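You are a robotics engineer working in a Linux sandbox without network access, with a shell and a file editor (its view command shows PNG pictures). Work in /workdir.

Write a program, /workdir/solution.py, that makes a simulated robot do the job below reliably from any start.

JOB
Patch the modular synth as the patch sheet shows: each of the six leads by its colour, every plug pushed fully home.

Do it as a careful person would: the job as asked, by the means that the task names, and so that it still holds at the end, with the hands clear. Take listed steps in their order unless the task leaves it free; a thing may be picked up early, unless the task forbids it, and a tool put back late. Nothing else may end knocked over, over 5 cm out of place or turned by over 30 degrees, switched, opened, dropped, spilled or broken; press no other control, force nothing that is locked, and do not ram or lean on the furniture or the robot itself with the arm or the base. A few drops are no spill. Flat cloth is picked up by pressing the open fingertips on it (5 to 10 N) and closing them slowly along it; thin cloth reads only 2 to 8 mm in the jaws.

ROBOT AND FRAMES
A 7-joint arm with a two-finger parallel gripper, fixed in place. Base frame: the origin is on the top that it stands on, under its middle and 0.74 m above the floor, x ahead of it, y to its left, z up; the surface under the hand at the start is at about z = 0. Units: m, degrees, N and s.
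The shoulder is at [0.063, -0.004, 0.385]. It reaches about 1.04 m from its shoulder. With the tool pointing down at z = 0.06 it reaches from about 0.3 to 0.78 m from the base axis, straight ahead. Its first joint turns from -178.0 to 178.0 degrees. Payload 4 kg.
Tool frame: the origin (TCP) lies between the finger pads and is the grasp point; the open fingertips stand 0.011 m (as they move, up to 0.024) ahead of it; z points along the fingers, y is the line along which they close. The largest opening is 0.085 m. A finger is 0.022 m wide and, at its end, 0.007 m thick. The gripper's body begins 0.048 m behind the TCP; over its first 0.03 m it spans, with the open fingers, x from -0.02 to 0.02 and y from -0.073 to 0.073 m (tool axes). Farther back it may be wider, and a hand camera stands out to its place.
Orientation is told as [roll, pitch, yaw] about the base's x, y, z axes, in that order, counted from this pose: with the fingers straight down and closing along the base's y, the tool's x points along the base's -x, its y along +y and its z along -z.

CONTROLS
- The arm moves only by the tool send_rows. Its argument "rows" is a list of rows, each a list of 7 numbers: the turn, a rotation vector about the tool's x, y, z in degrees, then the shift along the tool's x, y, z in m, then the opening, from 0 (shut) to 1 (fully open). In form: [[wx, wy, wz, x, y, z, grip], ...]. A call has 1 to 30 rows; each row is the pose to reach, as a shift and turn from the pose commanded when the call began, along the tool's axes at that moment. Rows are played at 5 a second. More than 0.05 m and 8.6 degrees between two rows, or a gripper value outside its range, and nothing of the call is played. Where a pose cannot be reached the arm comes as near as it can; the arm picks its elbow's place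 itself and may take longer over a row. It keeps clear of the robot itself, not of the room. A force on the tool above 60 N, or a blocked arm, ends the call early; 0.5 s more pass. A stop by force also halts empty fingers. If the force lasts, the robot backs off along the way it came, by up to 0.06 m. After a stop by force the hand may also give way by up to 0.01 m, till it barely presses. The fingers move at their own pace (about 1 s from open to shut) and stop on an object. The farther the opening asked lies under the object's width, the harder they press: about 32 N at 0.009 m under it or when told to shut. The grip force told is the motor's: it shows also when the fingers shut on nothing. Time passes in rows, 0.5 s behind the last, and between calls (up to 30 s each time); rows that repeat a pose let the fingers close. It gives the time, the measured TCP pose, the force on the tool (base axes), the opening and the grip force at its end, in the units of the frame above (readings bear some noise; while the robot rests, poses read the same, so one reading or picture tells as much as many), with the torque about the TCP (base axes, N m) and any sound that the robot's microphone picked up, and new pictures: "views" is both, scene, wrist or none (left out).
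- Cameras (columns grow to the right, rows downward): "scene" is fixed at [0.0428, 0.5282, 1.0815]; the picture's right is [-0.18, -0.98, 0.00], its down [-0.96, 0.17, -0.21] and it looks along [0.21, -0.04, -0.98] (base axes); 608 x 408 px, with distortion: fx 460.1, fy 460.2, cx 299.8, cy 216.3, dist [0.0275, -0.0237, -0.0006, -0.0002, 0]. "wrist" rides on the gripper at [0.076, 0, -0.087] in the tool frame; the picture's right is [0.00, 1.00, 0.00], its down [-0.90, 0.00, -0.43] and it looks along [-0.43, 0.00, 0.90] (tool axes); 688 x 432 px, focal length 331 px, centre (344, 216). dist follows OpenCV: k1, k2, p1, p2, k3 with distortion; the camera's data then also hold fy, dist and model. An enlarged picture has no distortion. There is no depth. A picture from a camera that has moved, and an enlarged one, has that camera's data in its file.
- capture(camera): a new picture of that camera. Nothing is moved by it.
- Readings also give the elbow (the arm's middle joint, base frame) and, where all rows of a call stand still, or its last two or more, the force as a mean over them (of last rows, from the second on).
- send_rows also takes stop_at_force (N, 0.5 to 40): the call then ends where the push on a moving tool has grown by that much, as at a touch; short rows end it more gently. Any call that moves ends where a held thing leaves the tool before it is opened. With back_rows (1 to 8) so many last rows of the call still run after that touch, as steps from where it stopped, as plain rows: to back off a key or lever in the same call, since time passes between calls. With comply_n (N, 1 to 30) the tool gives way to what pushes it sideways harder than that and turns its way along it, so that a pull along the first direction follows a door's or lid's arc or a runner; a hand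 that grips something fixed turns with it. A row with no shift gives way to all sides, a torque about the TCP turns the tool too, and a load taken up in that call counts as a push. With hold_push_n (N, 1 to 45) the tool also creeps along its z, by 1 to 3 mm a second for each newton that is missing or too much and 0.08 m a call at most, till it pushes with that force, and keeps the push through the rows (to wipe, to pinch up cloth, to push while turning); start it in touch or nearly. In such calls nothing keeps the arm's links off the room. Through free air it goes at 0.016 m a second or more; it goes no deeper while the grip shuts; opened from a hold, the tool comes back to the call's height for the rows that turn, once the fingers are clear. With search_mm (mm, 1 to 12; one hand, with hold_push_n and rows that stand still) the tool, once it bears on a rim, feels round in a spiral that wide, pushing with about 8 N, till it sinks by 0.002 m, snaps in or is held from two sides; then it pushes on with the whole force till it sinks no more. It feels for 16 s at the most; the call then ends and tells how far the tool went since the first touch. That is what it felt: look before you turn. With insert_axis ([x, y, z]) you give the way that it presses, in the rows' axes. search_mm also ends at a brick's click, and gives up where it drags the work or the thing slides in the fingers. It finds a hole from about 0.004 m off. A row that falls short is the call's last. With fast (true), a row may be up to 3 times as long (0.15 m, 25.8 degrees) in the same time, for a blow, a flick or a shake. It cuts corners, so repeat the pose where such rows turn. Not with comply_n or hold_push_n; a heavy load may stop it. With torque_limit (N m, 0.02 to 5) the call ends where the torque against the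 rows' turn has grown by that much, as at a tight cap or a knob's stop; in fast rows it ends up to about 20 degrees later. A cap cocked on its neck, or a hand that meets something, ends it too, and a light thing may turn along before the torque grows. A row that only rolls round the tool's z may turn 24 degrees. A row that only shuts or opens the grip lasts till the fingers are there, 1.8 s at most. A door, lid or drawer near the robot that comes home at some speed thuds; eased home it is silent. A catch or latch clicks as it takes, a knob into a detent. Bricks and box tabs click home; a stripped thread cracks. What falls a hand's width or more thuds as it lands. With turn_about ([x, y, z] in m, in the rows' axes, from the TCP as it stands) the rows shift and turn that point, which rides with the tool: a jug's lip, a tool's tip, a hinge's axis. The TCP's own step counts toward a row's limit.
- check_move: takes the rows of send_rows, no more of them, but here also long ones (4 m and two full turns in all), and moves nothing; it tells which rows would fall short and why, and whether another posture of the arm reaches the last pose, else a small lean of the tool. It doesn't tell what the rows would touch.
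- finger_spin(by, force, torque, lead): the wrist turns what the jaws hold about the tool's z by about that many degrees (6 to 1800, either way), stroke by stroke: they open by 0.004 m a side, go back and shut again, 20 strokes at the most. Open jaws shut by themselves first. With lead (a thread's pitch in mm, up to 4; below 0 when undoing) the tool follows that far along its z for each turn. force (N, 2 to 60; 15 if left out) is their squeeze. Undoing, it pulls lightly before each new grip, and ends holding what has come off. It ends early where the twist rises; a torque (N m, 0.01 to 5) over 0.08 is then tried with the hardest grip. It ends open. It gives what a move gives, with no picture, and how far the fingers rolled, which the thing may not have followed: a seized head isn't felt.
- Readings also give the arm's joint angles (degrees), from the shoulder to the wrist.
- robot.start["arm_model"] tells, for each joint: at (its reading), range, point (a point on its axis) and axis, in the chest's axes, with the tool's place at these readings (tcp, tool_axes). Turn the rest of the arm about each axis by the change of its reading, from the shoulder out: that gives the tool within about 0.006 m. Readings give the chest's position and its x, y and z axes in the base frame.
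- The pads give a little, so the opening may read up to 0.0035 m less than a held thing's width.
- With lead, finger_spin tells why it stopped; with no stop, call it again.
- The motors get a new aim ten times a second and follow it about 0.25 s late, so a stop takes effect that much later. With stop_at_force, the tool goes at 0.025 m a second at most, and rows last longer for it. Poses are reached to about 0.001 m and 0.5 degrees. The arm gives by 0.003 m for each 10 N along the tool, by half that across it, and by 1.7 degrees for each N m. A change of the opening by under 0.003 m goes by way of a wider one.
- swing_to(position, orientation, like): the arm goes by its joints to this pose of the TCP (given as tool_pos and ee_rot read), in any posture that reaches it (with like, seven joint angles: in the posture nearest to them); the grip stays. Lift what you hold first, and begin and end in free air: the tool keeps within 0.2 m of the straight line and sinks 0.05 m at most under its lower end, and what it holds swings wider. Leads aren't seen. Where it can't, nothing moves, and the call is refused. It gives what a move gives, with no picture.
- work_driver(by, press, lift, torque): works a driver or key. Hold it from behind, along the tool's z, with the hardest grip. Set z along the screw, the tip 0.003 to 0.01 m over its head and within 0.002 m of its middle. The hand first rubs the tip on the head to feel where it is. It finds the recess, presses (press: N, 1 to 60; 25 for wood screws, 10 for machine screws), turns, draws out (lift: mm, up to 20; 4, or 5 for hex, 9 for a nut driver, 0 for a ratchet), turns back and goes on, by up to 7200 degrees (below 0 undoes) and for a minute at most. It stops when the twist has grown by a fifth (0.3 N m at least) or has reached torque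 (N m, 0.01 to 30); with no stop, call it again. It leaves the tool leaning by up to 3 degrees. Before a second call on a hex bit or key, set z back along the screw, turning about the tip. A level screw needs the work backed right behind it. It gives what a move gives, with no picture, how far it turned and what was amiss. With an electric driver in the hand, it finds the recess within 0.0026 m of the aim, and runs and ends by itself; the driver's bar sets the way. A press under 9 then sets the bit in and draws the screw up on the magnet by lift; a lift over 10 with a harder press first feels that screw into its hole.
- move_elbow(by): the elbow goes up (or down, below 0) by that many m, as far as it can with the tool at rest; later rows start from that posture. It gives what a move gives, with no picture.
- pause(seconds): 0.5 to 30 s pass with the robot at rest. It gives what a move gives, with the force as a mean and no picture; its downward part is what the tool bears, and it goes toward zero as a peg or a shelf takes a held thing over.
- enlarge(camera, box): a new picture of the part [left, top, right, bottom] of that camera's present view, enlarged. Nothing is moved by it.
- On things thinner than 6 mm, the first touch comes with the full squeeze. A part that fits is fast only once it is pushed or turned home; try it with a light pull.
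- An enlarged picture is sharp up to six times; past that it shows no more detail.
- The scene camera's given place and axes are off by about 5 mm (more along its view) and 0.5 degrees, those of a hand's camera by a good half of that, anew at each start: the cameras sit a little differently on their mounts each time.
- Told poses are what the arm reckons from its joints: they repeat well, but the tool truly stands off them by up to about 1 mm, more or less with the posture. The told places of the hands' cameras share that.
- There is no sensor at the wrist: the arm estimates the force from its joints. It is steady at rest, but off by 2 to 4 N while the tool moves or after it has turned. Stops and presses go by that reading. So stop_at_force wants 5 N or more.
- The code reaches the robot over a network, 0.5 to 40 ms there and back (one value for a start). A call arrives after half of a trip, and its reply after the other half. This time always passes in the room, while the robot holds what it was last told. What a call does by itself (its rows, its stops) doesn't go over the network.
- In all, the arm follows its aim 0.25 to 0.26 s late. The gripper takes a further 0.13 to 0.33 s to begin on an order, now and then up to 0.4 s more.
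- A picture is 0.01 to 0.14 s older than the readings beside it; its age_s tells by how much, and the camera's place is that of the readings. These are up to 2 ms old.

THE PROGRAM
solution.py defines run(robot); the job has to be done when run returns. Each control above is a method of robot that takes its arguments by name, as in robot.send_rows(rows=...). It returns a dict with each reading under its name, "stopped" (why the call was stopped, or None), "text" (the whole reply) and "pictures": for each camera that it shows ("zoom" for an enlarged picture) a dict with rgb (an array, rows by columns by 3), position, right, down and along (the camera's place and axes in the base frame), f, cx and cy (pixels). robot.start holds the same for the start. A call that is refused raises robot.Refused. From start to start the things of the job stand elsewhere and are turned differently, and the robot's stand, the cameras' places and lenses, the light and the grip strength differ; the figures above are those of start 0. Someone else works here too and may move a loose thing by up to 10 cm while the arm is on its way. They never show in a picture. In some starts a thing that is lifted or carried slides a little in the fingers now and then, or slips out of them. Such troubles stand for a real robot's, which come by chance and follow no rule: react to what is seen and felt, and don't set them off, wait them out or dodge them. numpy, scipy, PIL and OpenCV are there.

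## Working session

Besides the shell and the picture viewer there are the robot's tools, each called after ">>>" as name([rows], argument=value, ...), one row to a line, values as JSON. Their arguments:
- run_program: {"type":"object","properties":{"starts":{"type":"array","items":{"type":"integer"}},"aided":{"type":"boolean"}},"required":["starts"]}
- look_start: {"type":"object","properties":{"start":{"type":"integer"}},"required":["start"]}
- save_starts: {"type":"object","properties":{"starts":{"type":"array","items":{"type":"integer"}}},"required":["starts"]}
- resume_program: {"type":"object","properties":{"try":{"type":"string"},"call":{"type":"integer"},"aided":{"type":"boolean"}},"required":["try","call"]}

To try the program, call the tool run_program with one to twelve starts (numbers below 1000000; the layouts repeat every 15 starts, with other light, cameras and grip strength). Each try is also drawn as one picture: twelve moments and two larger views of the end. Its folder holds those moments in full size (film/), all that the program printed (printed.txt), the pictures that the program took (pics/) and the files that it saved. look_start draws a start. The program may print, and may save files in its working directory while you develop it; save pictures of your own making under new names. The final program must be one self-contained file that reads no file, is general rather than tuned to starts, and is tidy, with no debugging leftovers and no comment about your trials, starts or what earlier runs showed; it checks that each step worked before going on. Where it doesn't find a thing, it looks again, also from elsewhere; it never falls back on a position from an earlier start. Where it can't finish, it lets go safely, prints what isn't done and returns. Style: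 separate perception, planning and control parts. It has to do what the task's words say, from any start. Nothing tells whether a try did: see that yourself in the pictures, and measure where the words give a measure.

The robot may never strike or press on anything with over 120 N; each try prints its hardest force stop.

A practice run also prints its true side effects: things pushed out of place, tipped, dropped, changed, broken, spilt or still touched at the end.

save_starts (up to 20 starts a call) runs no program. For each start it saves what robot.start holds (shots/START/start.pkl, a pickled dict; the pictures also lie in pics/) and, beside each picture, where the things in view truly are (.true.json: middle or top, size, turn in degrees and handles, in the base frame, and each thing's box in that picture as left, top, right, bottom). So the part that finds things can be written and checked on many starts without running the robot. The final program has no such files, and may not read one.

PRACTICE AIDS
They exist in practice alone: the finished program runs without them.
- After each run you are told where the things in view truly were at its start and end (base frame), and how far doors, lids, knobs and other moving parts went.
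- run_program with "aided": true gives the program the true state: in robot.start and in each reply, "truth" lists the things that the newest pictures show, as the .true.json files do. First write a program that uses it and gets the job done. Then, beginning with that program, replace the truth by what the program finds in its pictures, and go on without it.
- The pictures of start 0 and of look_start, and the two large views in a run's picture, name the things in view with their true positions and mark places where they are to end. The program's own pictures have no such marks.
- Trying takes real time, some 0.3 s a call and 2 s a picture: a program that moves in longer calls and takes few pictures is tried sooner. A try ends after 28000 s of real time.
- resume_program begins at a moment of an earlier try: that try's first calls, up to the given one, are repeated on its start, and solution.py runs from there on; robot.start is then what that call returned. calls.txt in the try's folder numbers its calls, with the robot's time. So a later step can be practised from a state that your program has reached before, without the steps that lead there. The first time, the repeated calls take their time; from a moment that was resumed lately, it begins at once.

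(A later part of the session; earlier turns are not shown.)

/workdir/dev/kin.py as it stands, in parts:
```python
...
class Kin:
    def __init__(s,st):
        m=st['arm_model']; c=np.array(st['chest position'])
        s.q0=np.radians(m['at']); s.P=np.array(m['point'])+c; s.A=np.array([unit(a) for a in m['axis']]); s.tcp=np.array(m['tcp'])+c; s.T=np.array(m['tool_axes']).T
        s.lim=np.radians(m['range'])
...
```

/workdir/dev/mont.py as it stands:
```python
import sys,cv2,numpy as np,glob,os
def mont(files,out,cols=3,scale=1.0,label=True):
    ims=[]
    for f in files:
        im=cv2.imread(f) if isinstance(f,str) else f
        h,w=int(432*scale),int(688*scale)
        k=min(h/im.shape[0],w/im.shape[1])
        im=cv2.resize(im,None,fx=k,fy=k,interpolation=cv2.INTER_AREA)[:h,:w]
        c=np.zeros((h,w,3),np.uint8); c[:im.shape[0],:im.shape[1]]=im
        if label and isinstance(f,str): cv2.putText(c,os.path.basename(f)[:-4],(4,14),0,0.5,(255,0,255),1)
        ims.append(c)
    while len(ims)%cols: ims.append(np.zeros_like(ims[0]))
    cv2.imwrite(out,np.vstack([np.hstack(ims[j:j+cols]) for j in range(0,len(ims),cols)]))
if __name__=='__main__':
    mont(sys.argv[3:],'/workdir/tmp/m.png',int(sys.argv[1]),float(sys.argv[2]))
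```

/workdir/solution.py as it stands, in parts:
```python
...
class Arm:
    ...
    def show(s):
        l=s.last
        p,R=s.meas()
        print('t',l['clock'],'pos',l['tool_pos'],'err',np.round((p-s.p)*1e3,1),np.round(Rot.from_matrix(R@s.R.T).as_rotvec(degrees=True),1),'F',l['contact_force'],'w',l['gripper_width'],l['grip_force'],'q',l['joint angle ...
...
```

View /workdir/tmp/m.png

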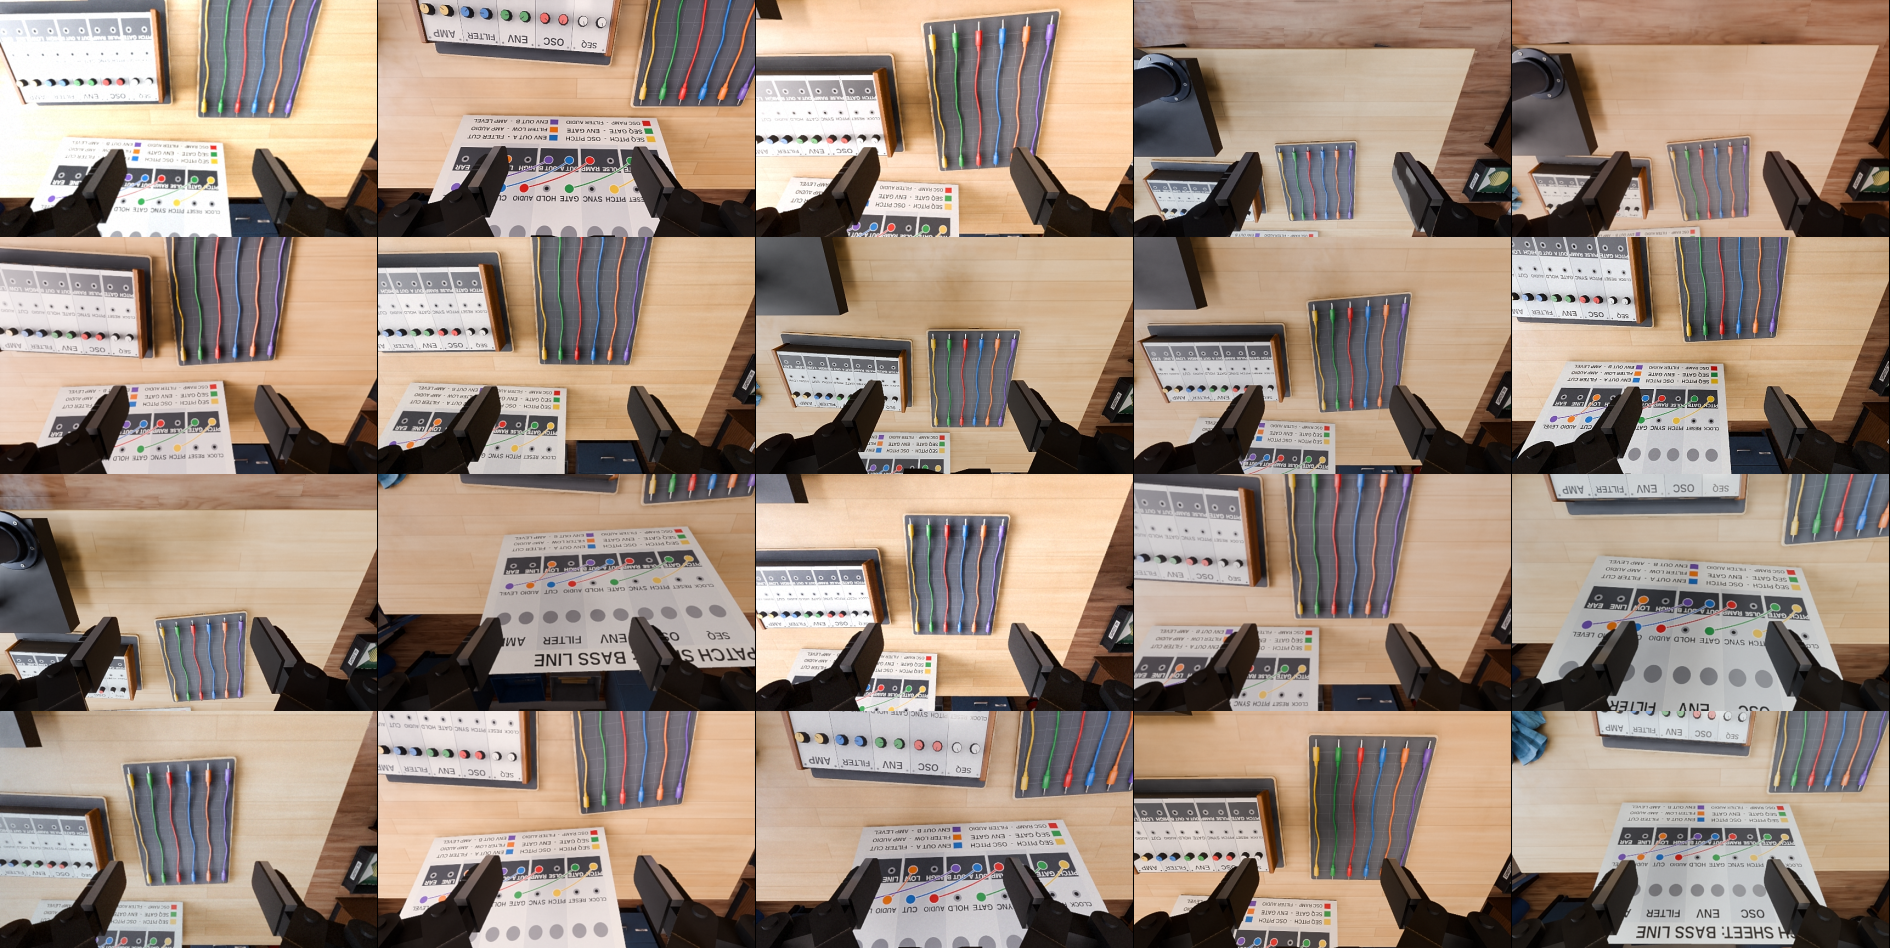

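```bash
mkdir -p /workdir/src; cd /workdir/src; cat > a_head.py <<'EOF'
"""Patches the modular synth as its patch sheet shows.

The plugs lie flat and the jacks face up, so each plug is gripped with the hand slanted along it,
turned upright and pushed home.  The file has four parts: perception, planning, control, and the job.
Lengths are in metres and angles in radians unless a name says otherwise.
"""
import itertools
from dataclasses import dataclass

import cv2
import numpy as np
from scipy.optimize import least_squares
from scipy.spatial.transform import Rotation

MM = 0.001
DEG = np.pi / 180
UP = np.array([0.0, 0.0, 1.0])

# Hue of each lead, in degrees.
HUES = {"yellow": 41.0, "green": 128.0, "red": 2.0, "blue": 212.0, "orange": 21.0, "purple": 268.0}

# A plug, along its axis from the front face of its body; the pin points the positive way.
PIN_LENGTH, PIN_RADIUS = 14 * MM, 1.75 * MM
BODY_LENGTH, BODY_RADIUS = 23 * MM, 5.5 * MM
SLEEVE_END, SLEEVE_RADIUS = 32 * MM, 3.1 * MM
CABLE_LENGTH = 222 * MM

# The synth's frame: origin on the panel at the first output jack, u along the rows, v to the back.
JACK_PITCH, ROW_PITCH, COLUMNS = 28 * MM, 40 * MM, 10
OUTPUTS, INPUTS = 0, 1
JACKS = [(row, column) for row in (OUTPUTS, INPUTS) for column in range(COLUMNS)]
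HOLE_RADIUS, NUT_RADIUS = 2.3 * MM, 4.75 * MM
PANEL_U, PANEL_V, PANEL_HEIGHT = (-14 * MM, 266 * MM), (-26 * MM, 134 * MM), 56 * MM
BAND_V = (-19 * MM, 17.5 * MM)
KNOB_V, KNOB_RADIUS, KNOB_HEIGHT = 90 * MM, 9 * MM, 17 * MM
CHEEK_WIDTH, CHEEK_HEIGHT = 10 * MM, 4 * MM

# The hand, in the tool frame.
TOOL_DOWN = np.diag([-1.0, 1.0, -1.0])
FULL_OPENING = 85 * MM
PAD_CORNER = np.array([-11 * MM, 0.0, 24 * MM])


def unit(v):
    v = np.asarray(v, float)
    return v / np.maximum(np.linalg.norm(v, axis=-1, keepdims=True), 1e-12)


def turn(rotvec):
    return Rotation.from_rotvec(rotvec).as_matrix()


def rotvec_of(matrix):
    return Rotation.from_matrix(matrix).as_rotvec()


def heading(azimuth, elevation=0.0):
    """Unit vector(s) with the given azimuth and elevation."""
    azimuth, elevation = np.broadcast_arrays(azimuth, elevation)
    flat = np.cos(elevation)
    return np.stack([flat * np.cos(azimuth), flat * np.sin(azimuth), np.sin(elevation)], -1)


def azimuth_of(v):
    return np.arctan2(v[..., 1], v[..., 0])


def wrapped(angle):
    return (angle + np.pi) % (2 * np.pi) - np.pi


def distance(a, b):
    return np.linalg.norm(np.asarray(a) - b, axis=-1)


@dataclass
class Pose:
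    """A frame: its origin p and its axes (the columns of R) in the base frame."""
    p: np.ndarray
    R: np.ndarray

    def to_base(self, points):
        return np.asarray(points) @ self.R.T + self.p

    def to_local(self, points):
        return (np.asarray(points) - self.p) @ self.R

    def shifted(self, by):
        return Pose(self.p + by, self.R)

    def toward(self, other, share):
        return Pose(self.p + share * (other.p - self.p), self.R @ turn(share * rotvec_of(self.R.T @ other.R)))

    def angle_to(self, other):
        return np.linalg.norm(rotvec_of(self.R.T @ other.R))


@dataclass
class Plug:
    """The middle of a plug's front face, the direction of its pin, and how well the pictures show it."""
    face: np.ndarray
    axis: np.ndarray
    score: float = 0.0

    def point(self, along):
        return self.face + np.multiply.outer(along, self.axis)

    @property
    def middle(self):
        return self.point(-BODY_LENGTH / 2)


def jack_place(jack):
    """A jack (row, column) in the synth's frame."""
    return np.array([jack[1] * JACK_PITCH, jack[0] * ROW_PITCH, 0.0])


class Setback(Exception):
    """A step did not work out."""


EOF
cat > b_see.py <<'EOF'
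# ----------------------------------------------------------------------------------------------------
# Perception
# ----------------------------------------------------------------------------------------------------

class View:
    """A picture with its camera; `mount` (a turn and a shift) corrects the camera's told place."""

    def __init__(self, picture, mount=np.zeros(6)):
        self.rgb = np.asarray(picture["rgb"], np.float32) / 255
        axes = np.column_stack([picture["right"], picture["down"], picture["along"]])
        self.told = Pose(np.array(picture["position"], float), Rotation.from_matrix(axes).as_matrix())
        self.focal = np.array([picture["f"], picture.get("fy", picture["f"])])
        self.centre = np.array([picture["cx"], picture["cy"]]) - 0.5
        self.radial = np.asarray(picture.get("dist", np.zeros(2)), float)[:2]
        self.visible = np.ones(self.rgb.shape[:2], np.float32)
        self.remount(mount)

    def remount(self, mount):
        self.camera = Pose(self.told.to_base(mount[3:]), self.told.R @ turn(mount[:3]))

    def project(self, points):
        local = self.camera.to_local(points)
        flat = local[..., :2] / np.maximum(local[..., 2:], 1e-3)
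        if self.radial.any():
            r2 = np.minimum((flat ** 2).sum(-1, keepdims=True), 1.5)
            flat = flat * (1 + self.radial[0] * r2 + self.radial[1] * r2 ** 2)
        return flat * self.focal + self.centre

    def ray(self, pixel):
        flat = (np.asarray(pixel) - self.centre) / self.focal
        return unit(np.concatenate([flat, np.ones_like(flat[..., :1])], -1) @ self.camera.R.T)

    def sample(self, image, points):
        """The values of `image` (as large as this view) at a 2-D array of points in space."""
        pixels = np.clip(self.project(points), -9, 9999).astype(np.float32)
        return cv2.remap(image, pixels, None, cv2.INTER_LINEAR)


def plane_grid(frame, u_range, v_range, step):
    """Points on the xy plane of a frame; rows of the result run along its y."""
    u, v = np.meshgrid(np.arange(u_range[0], u_range[1] + step / 2, step),
                       np.arange(v_range[0], v_range[1] + step / 2, step))
    return frame.to_base(np.stack([u, v, np.zeros_like(u)], -1))


def peak_of(scores):
    """The column and row of an array's maximum, to a fraction of a cell, and the maximum."""
    row, column = np.unravel_index(np.argmax(scores), scores.shape)
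    place = np.array([column, row], float)
    for k, line in enumerate((scores[row, max(column - 1, 0):column + 2], scores[max(row - 1, 0):row + 2, column])):
        if len(line) == 3:
            place[k] += 0.5 * (line[2] - line[0]) / max(2 * line[1] - line[0] - line[2], 1e-9)
    return place, scores[row, column]


def panel_brightness(u, v):
    """Roughly how bright the synth looks from above."""
    on_panel = (u > PANEL_U[0]) & (u < PANEL_U[1]) & (v > PANEL_V[0]) & (v < PANEL_V[1])
    from_column = np.abs((u + JACK_PITCH / 2) % JACK_PITCH - JACK_PITCH / 2)
    from_module = np.abs((u - PANEL_U[0]) % (2 * JACK_PITCH) - JACK_PITCH)
    band = (v > BAND_V[0]) & (v < BAND_V[1]) & (from_module < JACK_PITCH - 1.5 * MM)
    dark = (band & (np.hypot(from_column, v) > NUT_RADIUS)) | (np.hypot(from_column, v - KNOB_V) < KNOB_RADIUS)
    holes = np.hypot(from_column, np.abs(v - ROW_PITCH / 2) - ROW_PITCH / 2) < HOLE_RADIUS + 1 * MM
    return np.where(on_panel & ~dark & ~holes, 1.0, 0.3).astype(np.float32)


def spot_synth(view):
    """The synth's rough frame from one view of the table, and the quality of the match (up to 1)."""
    step, half, fine = 5 * MM, 0.175, 2
    table = Pose(PANEL_HEIGHT * UP, np.eye(3))
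    points = plane_grid(table, (-0.2, 0.9), (-0.85, 0.85), step / fine)
    seen = view.sample(view.visible, points)
    top = view.sample(view.rgb[..., 2] * view.visible, points) + (1 - seen) * np.median(view.rgb[..., 2])
    top = cv2.GaussianBlur(top, (0, 0), fine * 0.7)[::fine, ::fine]
    points = points[::fine, ::fine]
    middle = np.array([np.mean(PANEL_U), np.mean(PANEL_V), 0.0])
    patch = plane_grid(Pose(np.zeros(3), np.eye(3)), (-half, half), (-half, half), step / fine)
    best = (None, -1.0)
    for yaw in np.arange(0, 360, 4) * DEG:
        axes = turn(yaw * UP)
        local = patch @ axes
        model = panel_brightness(local[..., 0] + middle[0], local[..., 1] + middle[1])
        model = cv2.GaussianBlur(model, (0, 0), fine * 0.7)[::fine, ::fine]
        reach = np.array([np.ptp(PANEL_U), np.ptp(PANEL_V)]) / 2 + [CHEEK_WIDTH, 4 * MM]
        mask = (np.abs(local[::fine, ::fine, :2]) < reach).all(-1).astype(np.float32)
        model = (model - model[mask > 0].mean()) * mask
        total = cv2.filter2D(top, -1, mask)
        spread = cv2.filter2D(top * top, -1, mask) - total ** 2 / mask.sum() + mask.sum() * 0.03 ** 2
        match = cv2.filter2D(top, -1, model) / np.sqrt(spread * (model ** 2).sum())
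        cell = np.unravel_index(np.argmax(match), match.shape)
        if match[cell] > best[1]:
            best = (Pose(points[cell] - axes @ middle, axes), float(match[cell]))
    return best


EOF
cd ../dev; cat > lib.py <<'EOF'
import glob,json,pickle,time,sys,os
for f in sorted(glob.glob('/workdir/src/[a-y]_*.py')): exec(compile(open(f).read(),f,'exec'))
np.set_printoptions(precision=4,suppress=True,linewidth=170)
from mont import mont
def load(f):
    c=json.load(open(f[:-4]+'.json')); c['rgb']=cv2.imread(f)[...,::-1].copy(); return c
def bgr(v): return np.ascontiguousarray((v.rgb[...,::-1]*255).astype(np.uint8))
def poly(im,v,P,col=(0,255,0),closed=False): cv2.polylines(im,[(v.project(np.array(P,float))*16).clip(-1e6,1e6).astype(np.int32)],closed,col,1,cv2.LINE_AA,4)
EOF
cat > t_syn.py <<'EOF'
from lib import *
ims=[]
for i in sorted(int(d.split('/')[-1]) for d in glob.glob('../shots/*')):
    v=View(load(f'../shots/{i}/pics/000_scene.png')); t=time.time(); S,sc=spot_synth(v)
    print(i,i%15,S.p,round(azimuth_of(S.R[:,0])/DEG),round(sc,2),'robot in synth frame',S.to_local([.06,0,0])[:2],round(time.time()-t,2))
    im=bgr(v); poly(im,v,S.to_base([[-.014,-.026,0],[.266,-.026,0],[.266,.134,0],[-.014,.134,0]]))
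    poly(im,v,[[-.09,-.16,.1],[.135,-.16,.1],[.135,.23,.1],[-.09,.23,.1]],(0,255,255),True); poly(im,v,[[-.05,.17,z] for z in np.arange(.1,.8,.05)],(0,255,255))
    ims.append(im)
mont(ims[:25],'../tmp/m.png',5,0.55)
EOF
python3 t_syn.py
```

```text
0 0 [0.2804 0.3028 0.056 ] -92 0.84 robot in synth frame [ 0.3103 -0.2097] 1.08
1 1 [0.2804 0.2178 0.056 ] -92 0.82 robot in synth frame [ 0.2254 -0.2127] 1.13
2 2 [0.2271 0.3042 0.056 ] -76 0.76 robot in synth frame [ 0.2547 -0.2357] 1.05
3 3 [0.3457 0.0497 0.056 ] -124 0.84 robot in synth frame [ 0.2009 -0.2091] 1.03
4 4 [0.2616 0.274  0.056 ] -88 0.8 robot in synth frame [ 0.2668 -0.2111] 1.04
5 5 [0.2371 0.2442 0.056 ] -76 0.84 robot in synth frame [ 0.1941 -0.2309] 1.05
6 6 [0.2404 0.2828 0.056 ] -92 0.82 robot in synth frame [ 0.2889 -0.1705] 1.04
7 7 [0.2554 0.2978 0.056 ] -92 0.83 robot in synth frame [ 0.3044 -0.1849] 1.06
8 8 [0.2366 0.289  0.056 ] -88 0.84 robot in synth frame [ 0.2827 -0.1866] 1.06
9 9 [ 0.366 -0.201  0.056] 180 0.81 robot in synth frame [ 0.306 -0.201] 1.05
10 10 [0.2854 0.2228 0.056 ] -92 0.73 robot in synth frame [ 0.2305 -0.2175] 1.06
11 11 [0.2716 0.169  0.056 ] -88 0.74 robot in synth frame [ 0.1615 -0.2174] 1.06
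12 12 [0.2454 0.2728 0.056 ] -92 0.9 robot in synth frame [ 0.2791 -0.1758] 1.09
13 13 [0.2199 0.2947 0.056 ] -80 0.84 robot in synth frame [ 0.2625 -0.2087] 1.11
14 14 [ 0.6613 -0.3385  0.056 ] 80 0.74 robot in synth frame [0.2289 0.6509] 1.11
19 4 [0.2566 0.269  0.056 ] -88 0.8 robot in synth frame [ 0.262  -0.2059] 1.12
21 6 [0.2504 0.2828 0.056 ] -92 0.83 robot in synth frame [ 0.2893 -0.1804] 1.11
23 8 [-0.1646  0.0228  0.056 ] -92 0.78 robot in synth frame [0.015  0.2252] 1.18
25 10 [0.2854 0.2428 0.056 ] -92 0.87 robot in synth frame [ 0.2505 -0.2168] 1.14
27 12 [0.2504 0.2628 0.056 ] -92 0.74 robot in synth frame [ 0.2693 -0.1811] 1.12
29 14 [0.8284 0.206  0.056 ] 92 0.75 robot in synth frame [-0.179   0.7751] 1.13
34 4 [0.2216 0.249  0.056 ] -88 0.71 robot in synth frame [ 0.2432 -0.1702] 1.09
36 6 [0.2604 0.2928 0.056 ] -92 0.81 robot in synth frame [ 0.2996 -0.1901] 1.07
38 8 [-0.1596  0.4778  0.056 ] -92 0.69 robot in synth frame [0.4699 0.2361] 1.07
40 10 [0.2704 0.2278 0.056 ] -92 0.86 robot in synth frame [ 0.235  -0.2024] 1.07
42 12 [0.2704 0.2628 0.056 ] -92 0.82 robot in synth frame [ 0.27   -0.2011] 1.05
44 14 [0.2404 0.2978 0.056 ] -92 0.85 robot in synth frame [ 0.3039 -0.1699] 1.08
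49 4 [0.8396 0.1222 0.056 ] 88 0.7 robot in synth frame [-0.1493  0.7748] 1.07
51 6 [0.2104 0.2728 0.056 ] -92 0.74 robot in synth frame [ 0.2779 -0.1408] 1.07
53 8 [0.2316 0.309  0.056 ] -88 0.79 robot in synth frame [ 0.3029 -0.1823] 1.11
55 10 [0.2754 0.2328 0.056 ] -92 0.75 robot in synth frame [ 0.2402 -0.2072] 1.12
57 12 [0.2604 0.2678 0.056 ] -92 0.83 robot in synth frame [ 0.2746 -0.191 ] 1.14
59 14 [0.2304 0.3028 0.056 ] -92 0.82 robot in synth frame [ 0.3086 -0.1598] 1.16
64 4 [0.2566 0.274  0.056 ] -88 0.83 robot in synth frame [ 0.267  -0.2061] 1.13
66 6 [0.2745 0.291  0.056 ] -96 0.8 robot in synth frame [ 0.3118 -0.1829] 1.11
```

View /workdir/tmp/m.png

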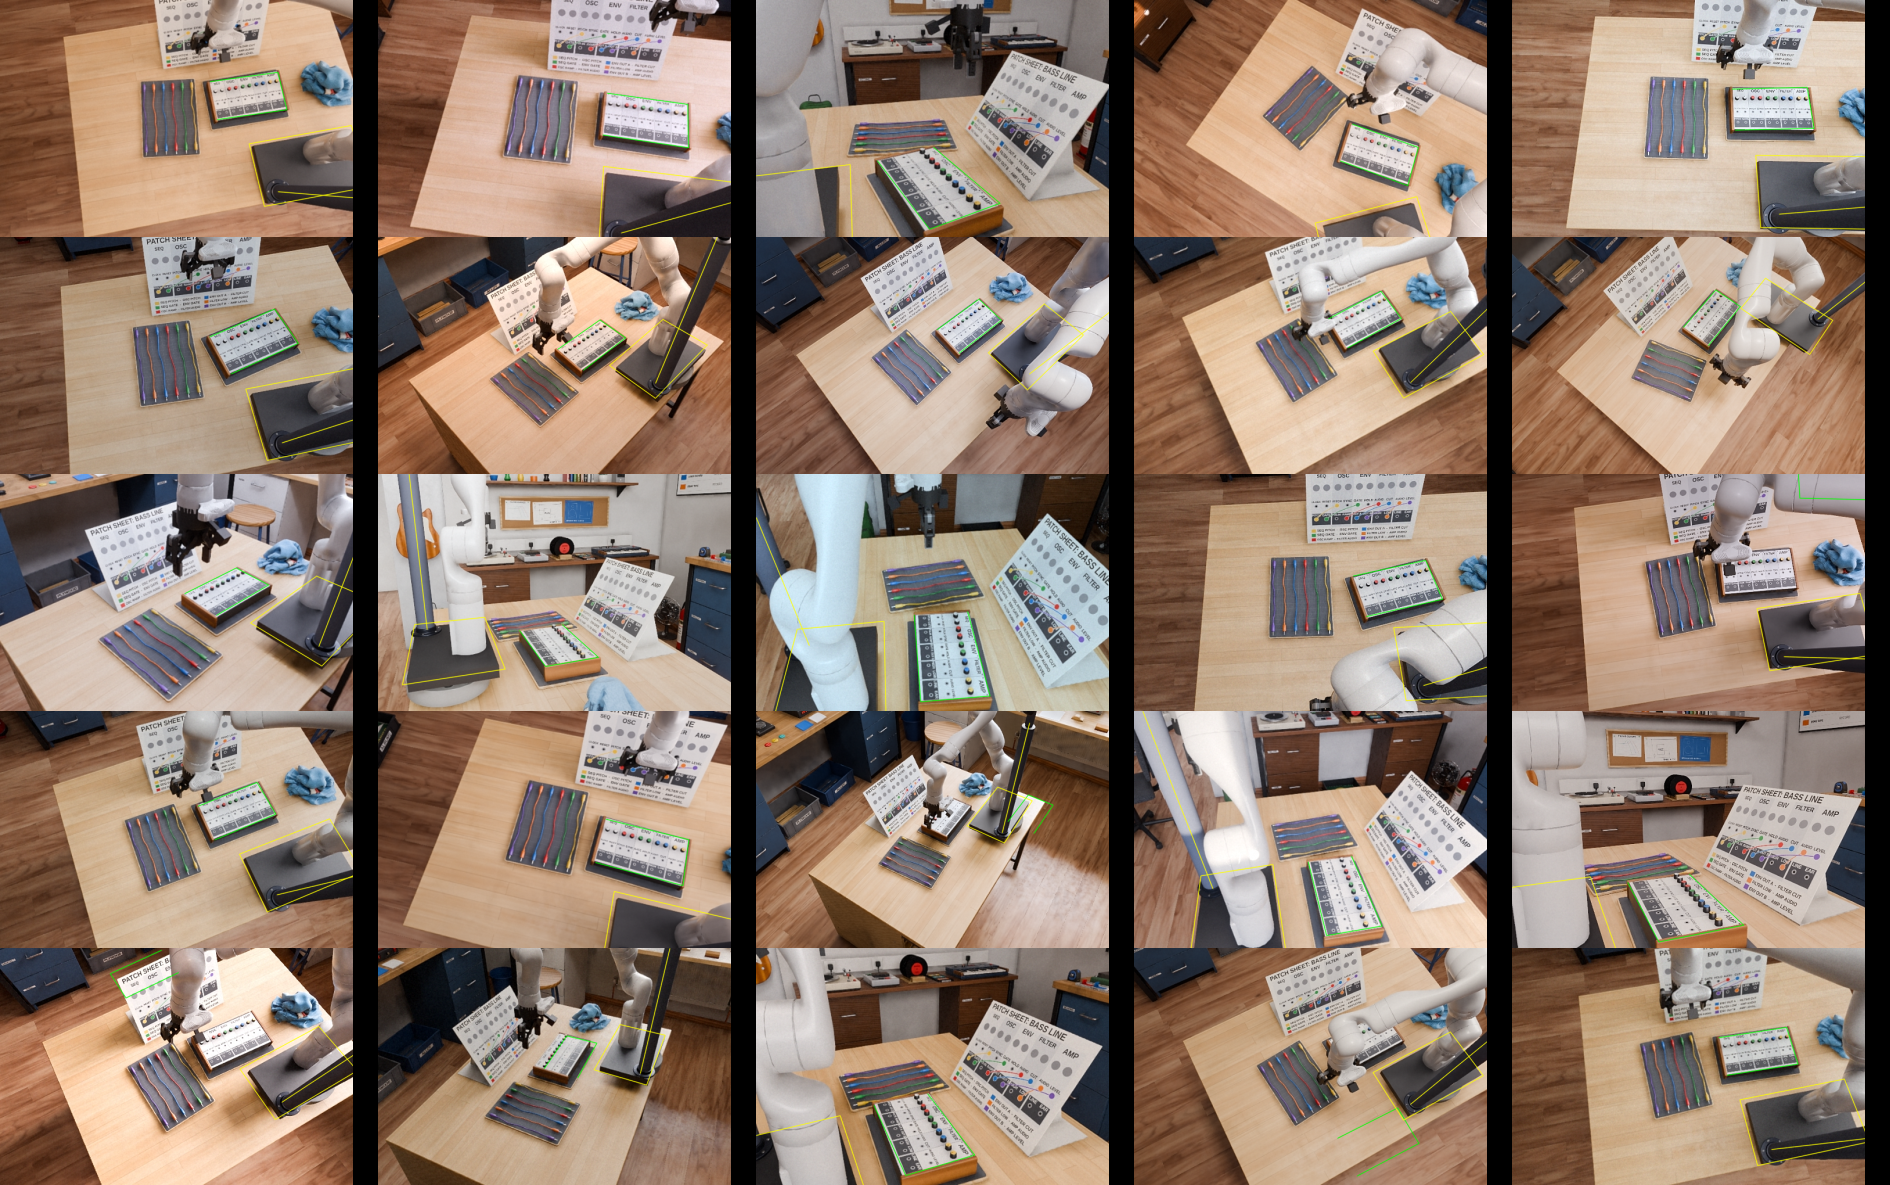

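```bash
cd /workdir/src; python3 - <<'EOF'
s=open('b_see.py').read()
a=s.index('def spot_synth'); 
s=s[:a]+'''def detail_of(image, fine, coarse):
    return cv2.GaussianBlur(image, (0, 0), fine) - cv2.GaussianBlur(image, (0, 0), coarse)


def correlation(image, model, mask):
    """Normalised correlation of a masked model at every place of an image."""
    model = (model - model[mask > 0].mean()) * mask
    total = cv2.filter2D(image, -1, mask)
    spread = cv2.filter2D(image * image, -1, mask) - total ** 2 / mask.sum() + mask.sum() * 0.02 ** 2
    return cv2.filter2D(image, -1, model) / np.sqrt(spread * (model ** 2).sum())


def spot_synth(view, near=None):
    """The synth's rough frame from one view, and the quality of the match (up to 1).

    It is sought all over the table, or more finely round the frame `near`.
    """
    middle = np.array([np.mean(PANEL_U), np.mean(PANEL_V), 0.0])
    if near is None:
        step, yaws = 2.5 * MM, np.arange(0, 360, 4) * DEG
        points = plane_grid(Pose(PANEL_HEIGHT * UP, np.eye(3)), (-0.2, 0.9), (-0.85, 0.85), step)
    else:
        step, yaws = 1 * MM, azimuth_of(near.R[:, 0]) + np.arange(-4, 4.1, 0.5) * DEG
        points = plane_grid(Pose(near.to_base(middle), np.eye(3)), (-0.21, 0.21), (-0.21, 0.21), step)
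    seen = cv2.erode(view.sample(view.visible, points), np.ones((7, 7)))
    top = detail_of(view.sample(view.rgb[..., 2].copy(), points), 1.4, 12 * MM / step)
    top = (top * seen)[::2, ::2]
    patch = plane_grid(Pose(np.zeros(3), np.eye(3)), (-0.18, 0.18), (-0.18, 0.18), step)
    reach = np.array([np.ptp(PANEL_U), np.ptp(PANEL_V)]) / 2 + 3 * MM
    best = (None, -1.0)
    for yaw in yaws:
        axes = turn(yaw * UP)
        local = patch @ axes
        model = panel_brightness(local[..., 0] + middle[0], local[..., 1] + middle[1])
        mask = (np.abs(local[::2, ::2, :2]) < reach).all(-1).astype(np.float32)
        match = correlation(top, detail_of(model, 1.4, 12 * MM / step)[::2, ::2], mask)
        cell = np.unravel_index(np.argmax(match), match.shape)
        if match[cell] > best[1]:
            best = (Pose(points[::2, ::2][cell] - axes @ middle, axes), float(match[cell]))
    return best


def find_jack(view, synth, jack, within):
    """Where on the panel's plane a jack shows, at most `within` from its place; None if it is not clear.

    Glare can turn a hole bright, so only the roundness of the edges of hole and nut counts.
    """
    step = 0.25 * MM
    half = within + NUT_RADIUS + 1 * MM
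    frame = Pose(synth.to_base(jack_place(jack)), synth.R)
    points = plane_grid(frame, (-half, half), (-half, half), step)
    pixel = distance(frame.p, view.camera.p) / view.focal[0]
    grey = cv2.GaussianBlur(view.sample(view.rgb, points).mean(-1), (0, 0), max(1.0, 0.5 * pixel / step))
    slope = np.stack(np.gradient(grey)[::-1], -1) * view.sample(view.visible, points)[..., None]
    slope /= np.linalg.norm(slope, axis=-1, keepdims=True) + 0.004
    size = int(round((NUT_RADIUS + 1 * MM) / step))
    offset = np.stack(np.meshgrid(*[np.arange(-size, size + 1) * step] * 2), -1)
    roundness = 0
    for radius in (HOLE_RADIUS, NUT_RADIUS):
        ring = np.exp(-0.5 * ((np.linalg.norm(offset, axis=-1) - radius) / (0.3 * MM)) ** 2)
        kernel = unit(offset) * (ring / ring.sum())[..., None]
        roundness += np.abs(sum(cv2.filter2D(slope[..., k], -1, kernel[..., k]) for k in range(2))) / 2
    place, quality = peak_of(roundness[size:-size, size:-size])
    shift = (place + size) * step - half
    if quality < 0.45 or np.abs(shift).max() > within - step:
        return None
    return frame.to_base([*shift, 0.0])


def fit_synth(views, rough):
    """Fits the synth's frame and the hand camera's mount to the jacks in several views.

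    Returns the frame, the mount and the typical miss in pixels; None if too few jacks show.
    """
    sightings = []
    for view in views:
        near, _ = spot_synth(view, rough)
        found = {jack: find_jack(view, near, jack, 7 * MM) for jack in JACKS}
        found = {jack: place for jack, place in found.items() if place is not None}
        if len(found) >= 8:
            sightings.append((view, np.array([jack_place(j) for j in found]), view.project(list(found.values()))))
    if len(sightings) < 3:
        return None

    def frame_of(x):
        return Pose(x[:3], turn(x[3] * UP))

    def misses(x):
        parts = []
        for view, places, pixels in sightings:
            view.remount(x[4:])
            parts.append((view.project(frame_of(x).to_base(places)) - pixels).ravel())
        return np.concatenate(parts + [x[4:7] / (0.4 * DEG), x[7:] / (3 * MM)])

    fit = least_squares(misses, np.r_[rough.p, azimuth_of(rough.R[:, 0]), np.zeros(6)], loss="soft_l1", x_scale=MM)
    return frame_of(fit.x), fit.x[4:], float(np.median(np.abs(fit.fun)))


'''
s=s.replace('''    def project(self, points):''','''    def mask_fingers(self, tool, opening):
        """Marks the part of a wrist picture that the hand hides."""
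        hidden = np.zeros(self.visible.shape, np.uint8)
        inner = opening / 2
        blocks = [((-12 * MM, 12 * MM), (side * inner, side * (inner + 15 * MM)), (-20 * MM, 25 * MM))
                  for side in (-1, 1)]
        blocks.append(((-0.1, 15 * MM), (-0.07, 0.07), (-0.05, -19 * MM)))
        for block in blocks:
            corners = self.project(tool.to_base(list(itertools.product(*block))))
            cv2.fillConvexPoly(hidden, cv2.convexHull(corners.astype(np.int32)), 1)
        self.visible = 1 - cv2.dilate(hidden, np.ones((3, 3))).astype(np.float32)

    def project(self, points):''')
open('b_see.py','w').write(s)
EOF
cat > m_plan.py <<'EOF'
# ----------------------------------------------------------------------------------------------------
# Planning
# ----------------------------------------------------------------------------------------------------

class Kinematics:
    """The arm's geometry.  All methods work on batches: one posture or pose to a row."""

    def __init__(self, start):
        model = start["arm_model"]
        chest = Pose(np.array(start["chest position"]), np.array(start["chest axes"]).T)
        self.reference = np.radians(model["at"])
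        self.limits = np.radians(model["range"]).T
        self.points = chest.to_base(model["point"])
        self.axes = unit(model["axis"]) @ chest.R.T
        self.tool = Pose(chest.to_base(model["tcp"]), chest.R @ np.array(model["tool_axes"]).T)
        tcp, axes, joints, _ = (part[0] for part in self.forward(np.zeros((1, 7))))
        self.shoulder, self.stretched_axes = np.r_[joints[0, :2], joints[1, 2]], axes
        self.upper_arm, self.forearm, self.hand = np.diff([joints[1, 2], joints[3, 2], joints[5, 2], tcp[2]])

    def forward(self, q):
        """The tool's places and axes, and the joints' places and axes."""
        R, t = np.tile(np.eye(3), (len(q), 1, 1)), np.zeros((len(q), 3))
        points, axes = [], []
        for point, axis, angle in zip(self.points, self.axes, (q - self.reference).T):
            points.append(R @ point + t)
            axes.append(R @ axis)
            skew = np.cross(np.eye(3), axis)
            angle = angle[:, None, None]
            R = R @ (np.eye(3) + np.sin(angle) * skew + (1 - np.cos(angle)) * (skew @ skew))
            t = points[-1] - R @ point
        return R @ self.tool.p + t, R @ self.tool.R, np.stack(points, 1), np.stack(axes, 1)

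    def pose_at(self, q):
        p, R, _, _ = self.forward(q[None])
        return Pose(p[0], R[0])

    def follow(self, q, p, R, rounds=2):
        """The postures after least joint motion to nearby poses, as the arm itself picks them."""
        for _ in range(rounds):
            tcp, tool_axes, points, axes = self.forward(q)
            miss = np.concatenate([p - tcp, rotvec_of(R @ tool_axes.transpose(0, 2, 1))], -1)
            columns = np.concatenate([np.cross(axes, tcp[:, None] - points), axes], -1)
            square = columns.transpose(0, 2, 1) @ columns + 1e-5 * np.eye(6)
            q = q + (columns @ np.linalg.solve(square, miss[..., None]))[..., 0]
        return q

    def postures(self, p, R, swivels):
        """Postures for the poses, for each swivel of the elbow and both bends of the wrist.

        Returns those within the joints' ranges, and for each the index of its pose.
        """
        index, swivel, bend = (a.ravel() for a in np.meshgrid(np.arange(len(p)), swivels, (1, -1)))
        span = (p - self.hand * R[:, :, 2] - self.shoulder)[index]
        length = np.linalg.norm(span, axis=1)
        fold = (length ** 2 - self.upper_arm ** 2 - self.forearm ** 2) / (2 * self.upper_arm * self.forearm)
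        elbow = np.arccos(np.clip(fold, -1, 1))
        across = unit(np.cross(UP, span))
        hinge = across * np.cos(swivel)[:, None] + np.cross(unit(span), across) * np.sin(swivel)[:, None]
        lift = np.arctan2(self.forearm * np.sin(elbow), self.upper_arm + self.forearm * np.cos(elbow))
        upper = unit(span) * np.cos(lift)[:, None] + np.cross(unit(span), hinge) * np.sin(lift)[:, None]
        upper_axes = np.stack([np.cross(hinge, upper), hinge, upper], -1)
        fore_axes = upper_axes @ turn(np.outer(elbow, [0, 1, 0]))
        shoulder = self._ball_angles(upper_axes, np.where((upper[:, :2] * span[:, :2]).sum(1) < 0, -1, 1))
        wrist = self._ball_angles(fore_axes.transpose(0, 2, 1) @ R[index] @ self.stretched_axes.T, bend)
        q = np.column_stack([shoulder * [1, 1, -1], elbow, wrist * [-1, 1, -1]])
        keep = (self.leeway(q) > 0) & (np.abs(fold) < 0.97)
        if not keep.any():
            return q[keep], index[keep]
        return self.follow(q[keep], p[index[keep]], R[index[keep]]), index[keep]

    @staticmethod
    def _ball_angles(R, sign):
        """Turns about z, y and z that make up R, the middle one with the given sign."""
        return np.column_stack([np.arctan2(sign * R[:, 1, 2], sign * R[:, 0, 2]),
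                                sign * np.arccos(np.clip(R[:, 2, 2], -1, 1)),
                                np.arctan2(sign * R[:, 2, 1], -sign * R[:, 2, 0])])

    def leeway(self, q):
        """How far the joints keep from the ends of their ranges and from a stretched elbow."""
        ends = np.minimum(q - self.limits[0], self.limits[1] - q).min(-1) - 3 * DEG
        return np.minimum(ends, q[..., 3] - 15 * DEG)


def hand_balls(opening):
    """Balls (x, y, z, radius in the tool frame) that enclose the hand, with more margin farther back."""
    pad = opening / 2 / MM
    balls = []
    for a, b in itertools.product((-1, 1), repeat=2):
        balls += [(a * 8, b * (pad + 3.5), 20.5, 3.5)]
        balls += [(a * 4, b * (pad + 7), z, 7.5) for z in (11, 1, -9)]
        balls += [(a * 7, b * (pad + 8), z, 10) for z in (-21, -33)]
        balls += [(a * 11, b * (pad + 8), z, 11) for z in (-48, -63, -78)]
        balls += [(a * 6, b * (pad + 27), -28, 11), (a * 6, b * (pad + 39), -48, 11), (a * 6, b * 59, -70, 13)]
        balls += [(-52, b * 11, -108 + a * 13, 12)]
    balls += [(0, y, -85, 27) for y in (-20, 20)]
    balls += [(83, 0, -108, 24), (55, 0, -125, 15)]
    balls += [(60, y, -164, 29) for y in (-25, 25)]
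    balls += [(0, 0, z, 46) for z in (-130, -165, -200, -235, -270)]
    return np.array(balls) * MM


def segment_gap(points, a, b):
    """Distances from points to the segment from a to b."""
    along = np.clip(((points - a) * (b - a)).sum(-1) / np.maximum(((b - a) ** 2).sum(-1), 1e-12), 0, 1)
    return distance(points, a + along[..., None] * (b - a))


class Room:
    """What the arm must keep clear of: a floor, boxes (frame, low, high) and rods (end, end, radius)."""

    UNSURVEYED_HEIGHT = 0.33

    def __init__(self, kinematics):
        self.kinematics = kinematics
        self.floor = self.UNSURVEYED_HEIGHT
        self.boxes = {"stand": (Pose(np.zeros(3), np.eye(3)), (-0.11, -0.16, -1.0), (0.138, 0.24, 0.103))}
        self.rods = {"mast": (np.array([-0.05, 0.17, 0.1]), np.array([-0.05, 0.17, 1.2]), 0.04)}

    def gap(self, points):
        """The distance from each point to the nearest thing."""
        gap = points[..., 2] - self.floor
        for frame, low, high in self.boxes.values():
            local = frame.to_local(points)
            out = np.maximum(np.subtract(low, local), local - high)
            gap = np.minimum(gap, np.linalg.norm(np.maximum(out, 0), axis=-1) + np.minimum(out.max(-1), 0))
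        for a, b, radius in self.rods.values():
            gap = np.minimum(gap, segment_gap(points, a, b) - radius)
        return gap

    def hand_gap(self, p, R, opening):
        balls = hand_balls(opening)
        return (self.gap(p[:, None] + balls[:, :3] @ R.transpose(0, 2, 1)) - balls[:, 3]).min(1)

    def arm_gap(self, q):
        """The gap that the links keep from the room, and the hand from the robot's own column and upper arm."""
        p, R, joints, _ = self.kinematics.forward(q)
        shoulder, elbow, wrist = joints[:, 1:2], joints[:, 3:4], joints[:, 5:6]
        share = np.linspace(0, 1, 6)[:, None]
        links = np.concatenate([elbow + share * (wrist - elbow), elbow + 0.75 * share * (shoulder - elbow)], 1)
        balls = hand_balls(0.0)[::2]
        hand = p[:, None] + balls[:, :3] @ R.transpose(0, 2, 1)
        own = np.minimum(segment_gap(hand, shoulder * [1, 1, 0], shoulder), segment_gap(hand, shoulder, elbow))
        return np.minimum(self.gap(links).min(1) - 0.06, (own - balls[:, 3]).min(1) - 0.07)

    def allows(self, q, opening, margin=0.0):
        p, R, _, _ = self.kinematics.forward(q)
        return (self.kinematics.leeway(q) > 0) & (self.arm_gap(q) > 0) & (self.hand_gap(p, R, opening) > margin)

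    def add_synth(self, synth):
        (left, right), (front, back) = PANEL_U, PANEL_V
        self.boxes["panel"] = (synth, (left, front - 2 * MM, -1.0), (right, back + 2 * MM, 0.0))
        for name, u in (("left cheek", left - CHEEK_WIDTH), ("right cheek", right)):
            self.boxes[name] = (synth, (u, front - 4 * MM, -1.0), (u + CHEEK_WIDTH, back + 4 * MM, CHEEK_HEIGHT))
        reach = KNOB_RADIUS + 1 * MM
        self.boxes["knobs"] = (synth, (left, KNOB_V - reach, 0.0), (right, KNOB_V + reach, KNOB_HEIGHT + 1 * MM))


SWIVELS = np.array([-50, -35, -20, -10, 0, 10, 20, 35, 50]) * DEG


def posture_cost(kinematics, q, current):
    """Prefers short swings, a raised elbow and joints well inside their ranges."""
    cramp = np.maximum(0, 1 - kinematics.leeway(q) / (15 * DEG))
    return np.abs(q - current).max(1) + 0.2 * distance(q, current) + 0.4 * q[:, 2] ** 2 + cramp ** 2


def plan_view(room, current, camera, target, wanted, opening, apart_from=()):
    """A posture in which the hand camera sees `target` from about `wanted` (a vector from the target).

    `camera` is the camera's frame on the tool.  The line of sight differs well from those in `apart_from`.
    """
    lines = [unit(wanted)] + [heading(a * DEG, e * DEG) for e in (80, 68, 55, 42) for a in range(0, 360, 30)]
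    lines = np.array([line for line in lines if line @ unit(wanted) > np.cos(40 * DEG)
                      and all(line @ unit(other) < np.cos(22 * DEG) for other in apart_from)]).reshape(-1, 3)
    which, roll, scale = (a.ravel() for a in np.meshgrid(np.arange(len(lines)), np.arange(0, 360, 20) * DEG, (1, 1.25)))
    sight = -lines[which]
    right = unit(np.cross(sight, heading(roll)))
    aim = camera.R @ unit([0, -0.25, 1])
    on_tool = np.column_stack([camera.R[:, 0], np.cross(aim, camera.R[:, 0]), aim])
    R = np.stack([right, np.cross(sight, right), sight], -1) @ on_tool.T
    p = target - sight * (scale * np.linalg.norm(wanted))[:, None] - R @ camera.p
    q, index = room.kinematics.postures(p, R, SWIVELS[2:-2:2])
    off_line = np.arccos(np.clip(-sight[index] @ unit(wanted), -1, 1))
    cost = posture_cost(room.kinematics, q, current) + 3 * off_line + 3 * scale[index]
    return first_allowed(room, q[np.argsort(cost)], opening, 25 * MM)


def first_allowed(room, postures, opening, margin):
    for k in range(0, len(postures), 100):
        batch = postures[k:k + 100]
        allowed = room.allows(batch, opening, margin)
        if allowed.any():
            return batch[np.argmax(allowed)]
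    return None


def plan_swing(room, start, goal, opening):
    """Postures to pass, the goal last, such that straight moves of the joints between them are free."""
    kinematics = room.kinematics
    ends = kinematics.forward(np.array([start, goal]))
    margin = min(25 * MM, 0.7 * room.hand_gap(ends[0], ends[1], opening).min())

    def free(a, b):
        q = np.linspace(a, b, 3 + int(np.abs(b - a).max() / (3 * DEG)))
        p, R, _, _ = kinematics.forward(q)
        tame = segment_gap(p, p[0], p[-1]).max() < 0.17 and p[:, 2].min() > min(p[0, 2], p[-1, 2]) - 0.04
        arm = room.arm_gap(q)
        return tame and room.hand_gap(p, R, opening).min() >= margin and arm.min() > min(0, arm[0] - 1 * MM)

    if free(start, goal):
        return [goal]
    for rise in np.array([10, 20, 35, 50]) * DEG:
        for unfold in (0.0, 0.7):
            lift = rise * np.array([0, -1, 0, -unfold, 0, 0, 0])
            for shares in ((0.5,), (0.2, 0.8), (0.0, 0.5, 1.0)):
                route = [start + share * (goal - start) + lift for share in shares] + [goal]
                if (kinematics.leeway(np.array(route)) > 0).all() and all(map(free, [start] + route, route)):
                    return route
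    return None


EOF
cat > r_ctl.py <<'EOF'
# ----------------------------------------------------------------------------------------------------
# Control
# ----------------------------------------------------------------------------------------------------

class Arm:
    """Moves the robot in the base frame and takes its pictures."""

    ROW_TIME, MOST_ROWS, TURN_SPEED = 0.2, 30, 40 * DEG

    def __init__(self, robot):
        self.robot = robot
        self.reading = robot.start
        self.aim = self.pose
        self.opening = min(self.width, FULL_OPENING)
        self.mount = np.zeros(6)
        told = View(robot.start["pictures"]["wrist"]).told
        self.camera = Pose(self.pose.to_local(told.p), self.pose.R.T @ told.R)

    @property
    def pose(self):
        axes = Rotation.from_euler("xyz", self.reading["ee_rot"], degrees=True).as_matrix() @ TOOL_DOWN
        return Pose(np.array(self.reading["tool_pos"], float), axes)

    @property
    def posture(self):
        return np.radians(self.reading["joint angles"])

    @property
    def width(self):
        return self.reading["gripper_width"]

    def _send(self, poses, **options):
        rows = [[*np.degrees(rotvec_of(self.aim.R.T @ pose.R)), *self.aim.to_local(pose.p), self.opening / FULL_OPENING]
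                for pose in poses]
        self.reading = self.robot.send_rows(rows=np.array(rows).tolist(), **options)
        self.aim = self.pose if self.reading["stopped"] else poses[-1]
        return not self.reading["stopped"]

    def move(self, waypoints, speed=0.2, opening=None, **options):
        """Goes through the poses in straight lines, easing in and out.  Tells whether it got there."""
        if opening is not None:
            self.opening = opening
        poses = path_rows([self.aim] + list(waypoints), speed * self.ROW_TIME, self.TURN_SPEED * self.ROW_TIME)
        calls = -(-len(poses) // self.MOST_ROWS)
        size = -(-len(poses) // calls)
        for k in range(0, len(poses), size):
            if not self._send(poses[k:k + size], **options):
                return False
        return True

    def set_opening(self, opening):
        self.opening = opening
        self._send([self.aim])

    def swing(self, pose, posture):
        angles = Rotation.from_matrix(pose.R @ TOOL_DOWN).as_euler("xyz", degrees=True)
        try:
            self.reading = self.robot.swing_to(position=pose.p.tolist(), orientation=angles.tolist(),
                                               like=np.degrees(posture).tolist())
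        except self.robot.Refused:
            return False
        self.aim = self.pose if self.reading["stopped"] else pose
        return not self.reading["stopped"]

    def look(self):
        return self._wrist_view(self.robot.capture(camera="wrist")["pictures"]["wrist"])

    def _wrist_view(self, picture):
        view = View(picture, self.mount)
        view.mask_fingers(self.pose, self.width)
        return view


EOF
cat > n_path.py <<'EOF'
def path_rows(waypoints, step, turn_step, ease=True):
    """Poses along straight lines through the waypoints, the first left out, at most a step apart."""
    lengths = [max(distance(a.p, b.p) / step, a.angle_to(b) / turn_step, 1e-6) for a, b in zip(waypoints, waypoints[1:])]
    marks = np.r_[0, np.cumsum(lengths)]
    for count in itertools.count(1):
        from_end = np.minimum(np.arange(count), np.arange(count)[::-1])
        strides = np.minimum(1.0, 0.35 * (1 + from_end)) if ease else np.ones(count)
        if strides.sum() >= marks[-1]:
            break
    poses = []
    for mark in np.cumsum(strides) * marks[-1] / strides.sum():
        k = min(np.searchsorted(marks, mark) - 1, len(lengths) - 1)
        poses.append(waypoints[k].toward(waypoints[k + 1], min(1.0, (mark - marks[k]) / lengths[k])))
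    return poses


EOF
cat > ../dev/log.py <<'EOF'
class Logged:
    def __init__(s,r):
        s._r=r; s.start=r.start; s.Refused=r.Refused; s.n=0; s.truth=r.start.get('truth')
    def __getattr__(s,name):
        f=getattr(s._r,name)
        def g(**kw):
            try: r=f(**kw)
            except s.Refused as e:
                print('   REFUSED',name,e); raise
            s.n+=1
            if r.get('truth') and r.get('pictures'): s.truth=r['truth']
            if 'tool_pos' in r:
                extra=[l for l in r['text'].split('\n') if not l.startswith(('clock','tool_pos','ee_rot','contact_f','mean f','moment','gripper_w','grip_f','joint','elbow','chest'))]
                print(f"   #{s.n} {name}{len(kw['rows']) if 'rows' in kw else ''} t={r['clock']} p={r['tool_pos']} F={r['contact_force']} w={r['gripper_width']} q={[round(x) for x in r['joint angles']]}",*extra,flush=True)
            else: print(f"   #{s.n} {name}",flush=True)
            return r
        return g
np.set_printoptions(precision=4,suppress=True,linewidth=170)
EOF
cat > ../dev/e4.py <<'EOF'
def run(robot):
    robot=Logged(robot)
    arm=Arm(robot); kin=Kinematics(robot.start); room=Room(kin)
    S,q=spot_synth(View(robot.start['pictures']['scene'])); print(S.p,q)
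    arm.move([arm.aim.shifted((0.38-arm.aim.p[2])*UP)],opening=0.02)
    def view(target,wanted):
        q=plan_view(room,arm.posture,arm.camera,target,wanted,arm.opening)
        print('goal',np.degrees(q).round())
        for x in plan_swing(room,arm.posture,q,arm.opening): arm.swing(kin.pose_at(x),x)
        return arm.look()
    U,V=S.R[:,0],S.R[:,1]
    v=view(S.to_base([0.03,0.25,0.05]),-0.2*V+0.38*UP-0.1*U)
    print(spot_synth(v))
    v=view(S.to_base([0.03,0.25,0.05]),-0.2*V+0.38*UP+0.1*U)
    print(spot_synth(v))
    room.floor=0; room.add_synth(S); room.boxes['s']=(S,(-.3,.3,-1),(.4,.6,.28))
    c=S.to_base([0.126,0.02,0])
    vs=[view(c,0.25*unit(w)) for w in (UP-0.0*V,UP+0.7*V,UP-0.7*U)]
    r=fit_synth(vs,S); print(r)
    m=S.to_base([-0.2,0.12,-0.04])
    for w in (UP+0.3*U,UP-0.3*U-0.2*V): view(m,0.25*unit(w))
EOF
cd ..; cat src/[a-y]_*.py dev/log.py dev/e4.py > solution.py; cd dev; python3 t_syn.py | awk '{printf "%s ", $0; print ""}' | sed 's/robot.*//' | tr '\n' ';'
```

```text
0 0 [0.2804 0.3028 0.056 ] -92 0.69 ;1 1 [0.2804 0.2178 0.056 ] -92 0.72 ;2 2 [0.2271 0.3042 0.056 ] -76 0.65 ;3 3 [0.3507 0.0497 0.056 ] -124 0.74 ;4 4 [0.2616 0.274  0.056 ] -88 0.7 ;5 5 [0.2371 0.2492 0.056 ] -76 0.74 ;6 6 [0.2545 0.291  0.056 ] -96 0.62 ;7 7 [0.2554 0.2978 0.056 ] -92 0.76 ;8 8 [0.2366 0.289  0.056 ] -88 0.72 ;9 9 [ 0.366 -0.201  0.056] 180 0.71 ;10 10 [0.2854 0.2228 0.056 ] -92 0.63 ;11 11 [0.2766 0.169  0.056 ] -88 0.59 ;12 12 [0.2454 0.2728 0.056 ] -92 0.77 ;13 13 [0.2199 0.2947 0.056 ] -80 0.72 ;14 14 [0.2404 0.3128 0.056 ] -92 0.6 ;19 4 [0.2616 0.269  0.056 ] -88 0.67 ;21 6 [0.2504 0.2828 0.056 ] -92 0.64 ;23 8 [0.1866 0.304  0.056 ] -88 0.46 ;25 10 [0.2854 0.2428 0.056 ] -92 0.74 ;27 12 [0.2554 0.2678 0.056 ] -92 0.59 ;29 14 [0.2254 0.2878 0.056 ] -92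 0.65 ;34 4 [0.2666 0.249  0.056 ] -88 0.64 ;36 6 [0.2604 0.2978 0.056 ] -92 0.66 ;38 8 [0.5446 0.1472 0.056 ] 88 0.43 ;40 10 [0.2704 0.2278 0.056 ] -92 0.72 ;42 12 [0.2704 0.2628 0.056 ] -92 0.71 ;44 14 [0.2404 0.2978 0.056 ] -92 0.7 ;49 4 [0.2566 0.284  0.056 ] -88 0.47 ;51 6 [0.2604 0.2628 0.056 ] -92 0.58 ;53 8 [0.2316 0.309  0.056 ] -88 0.61 ;55 10 [0.2804 0.2328 0.056 ] -92 0.61 ;57 12 [0.2654 0.2678 0.056 ] -92 0.72 ;59 14 [0.2304 0.3028 0.056 ] -92 0.7 ;64 4 [0.2616 0.274  0.056 ] -88 0.69 ;66 6 [0.2745 0.291  0.056 ] -96 0.64 ;
```

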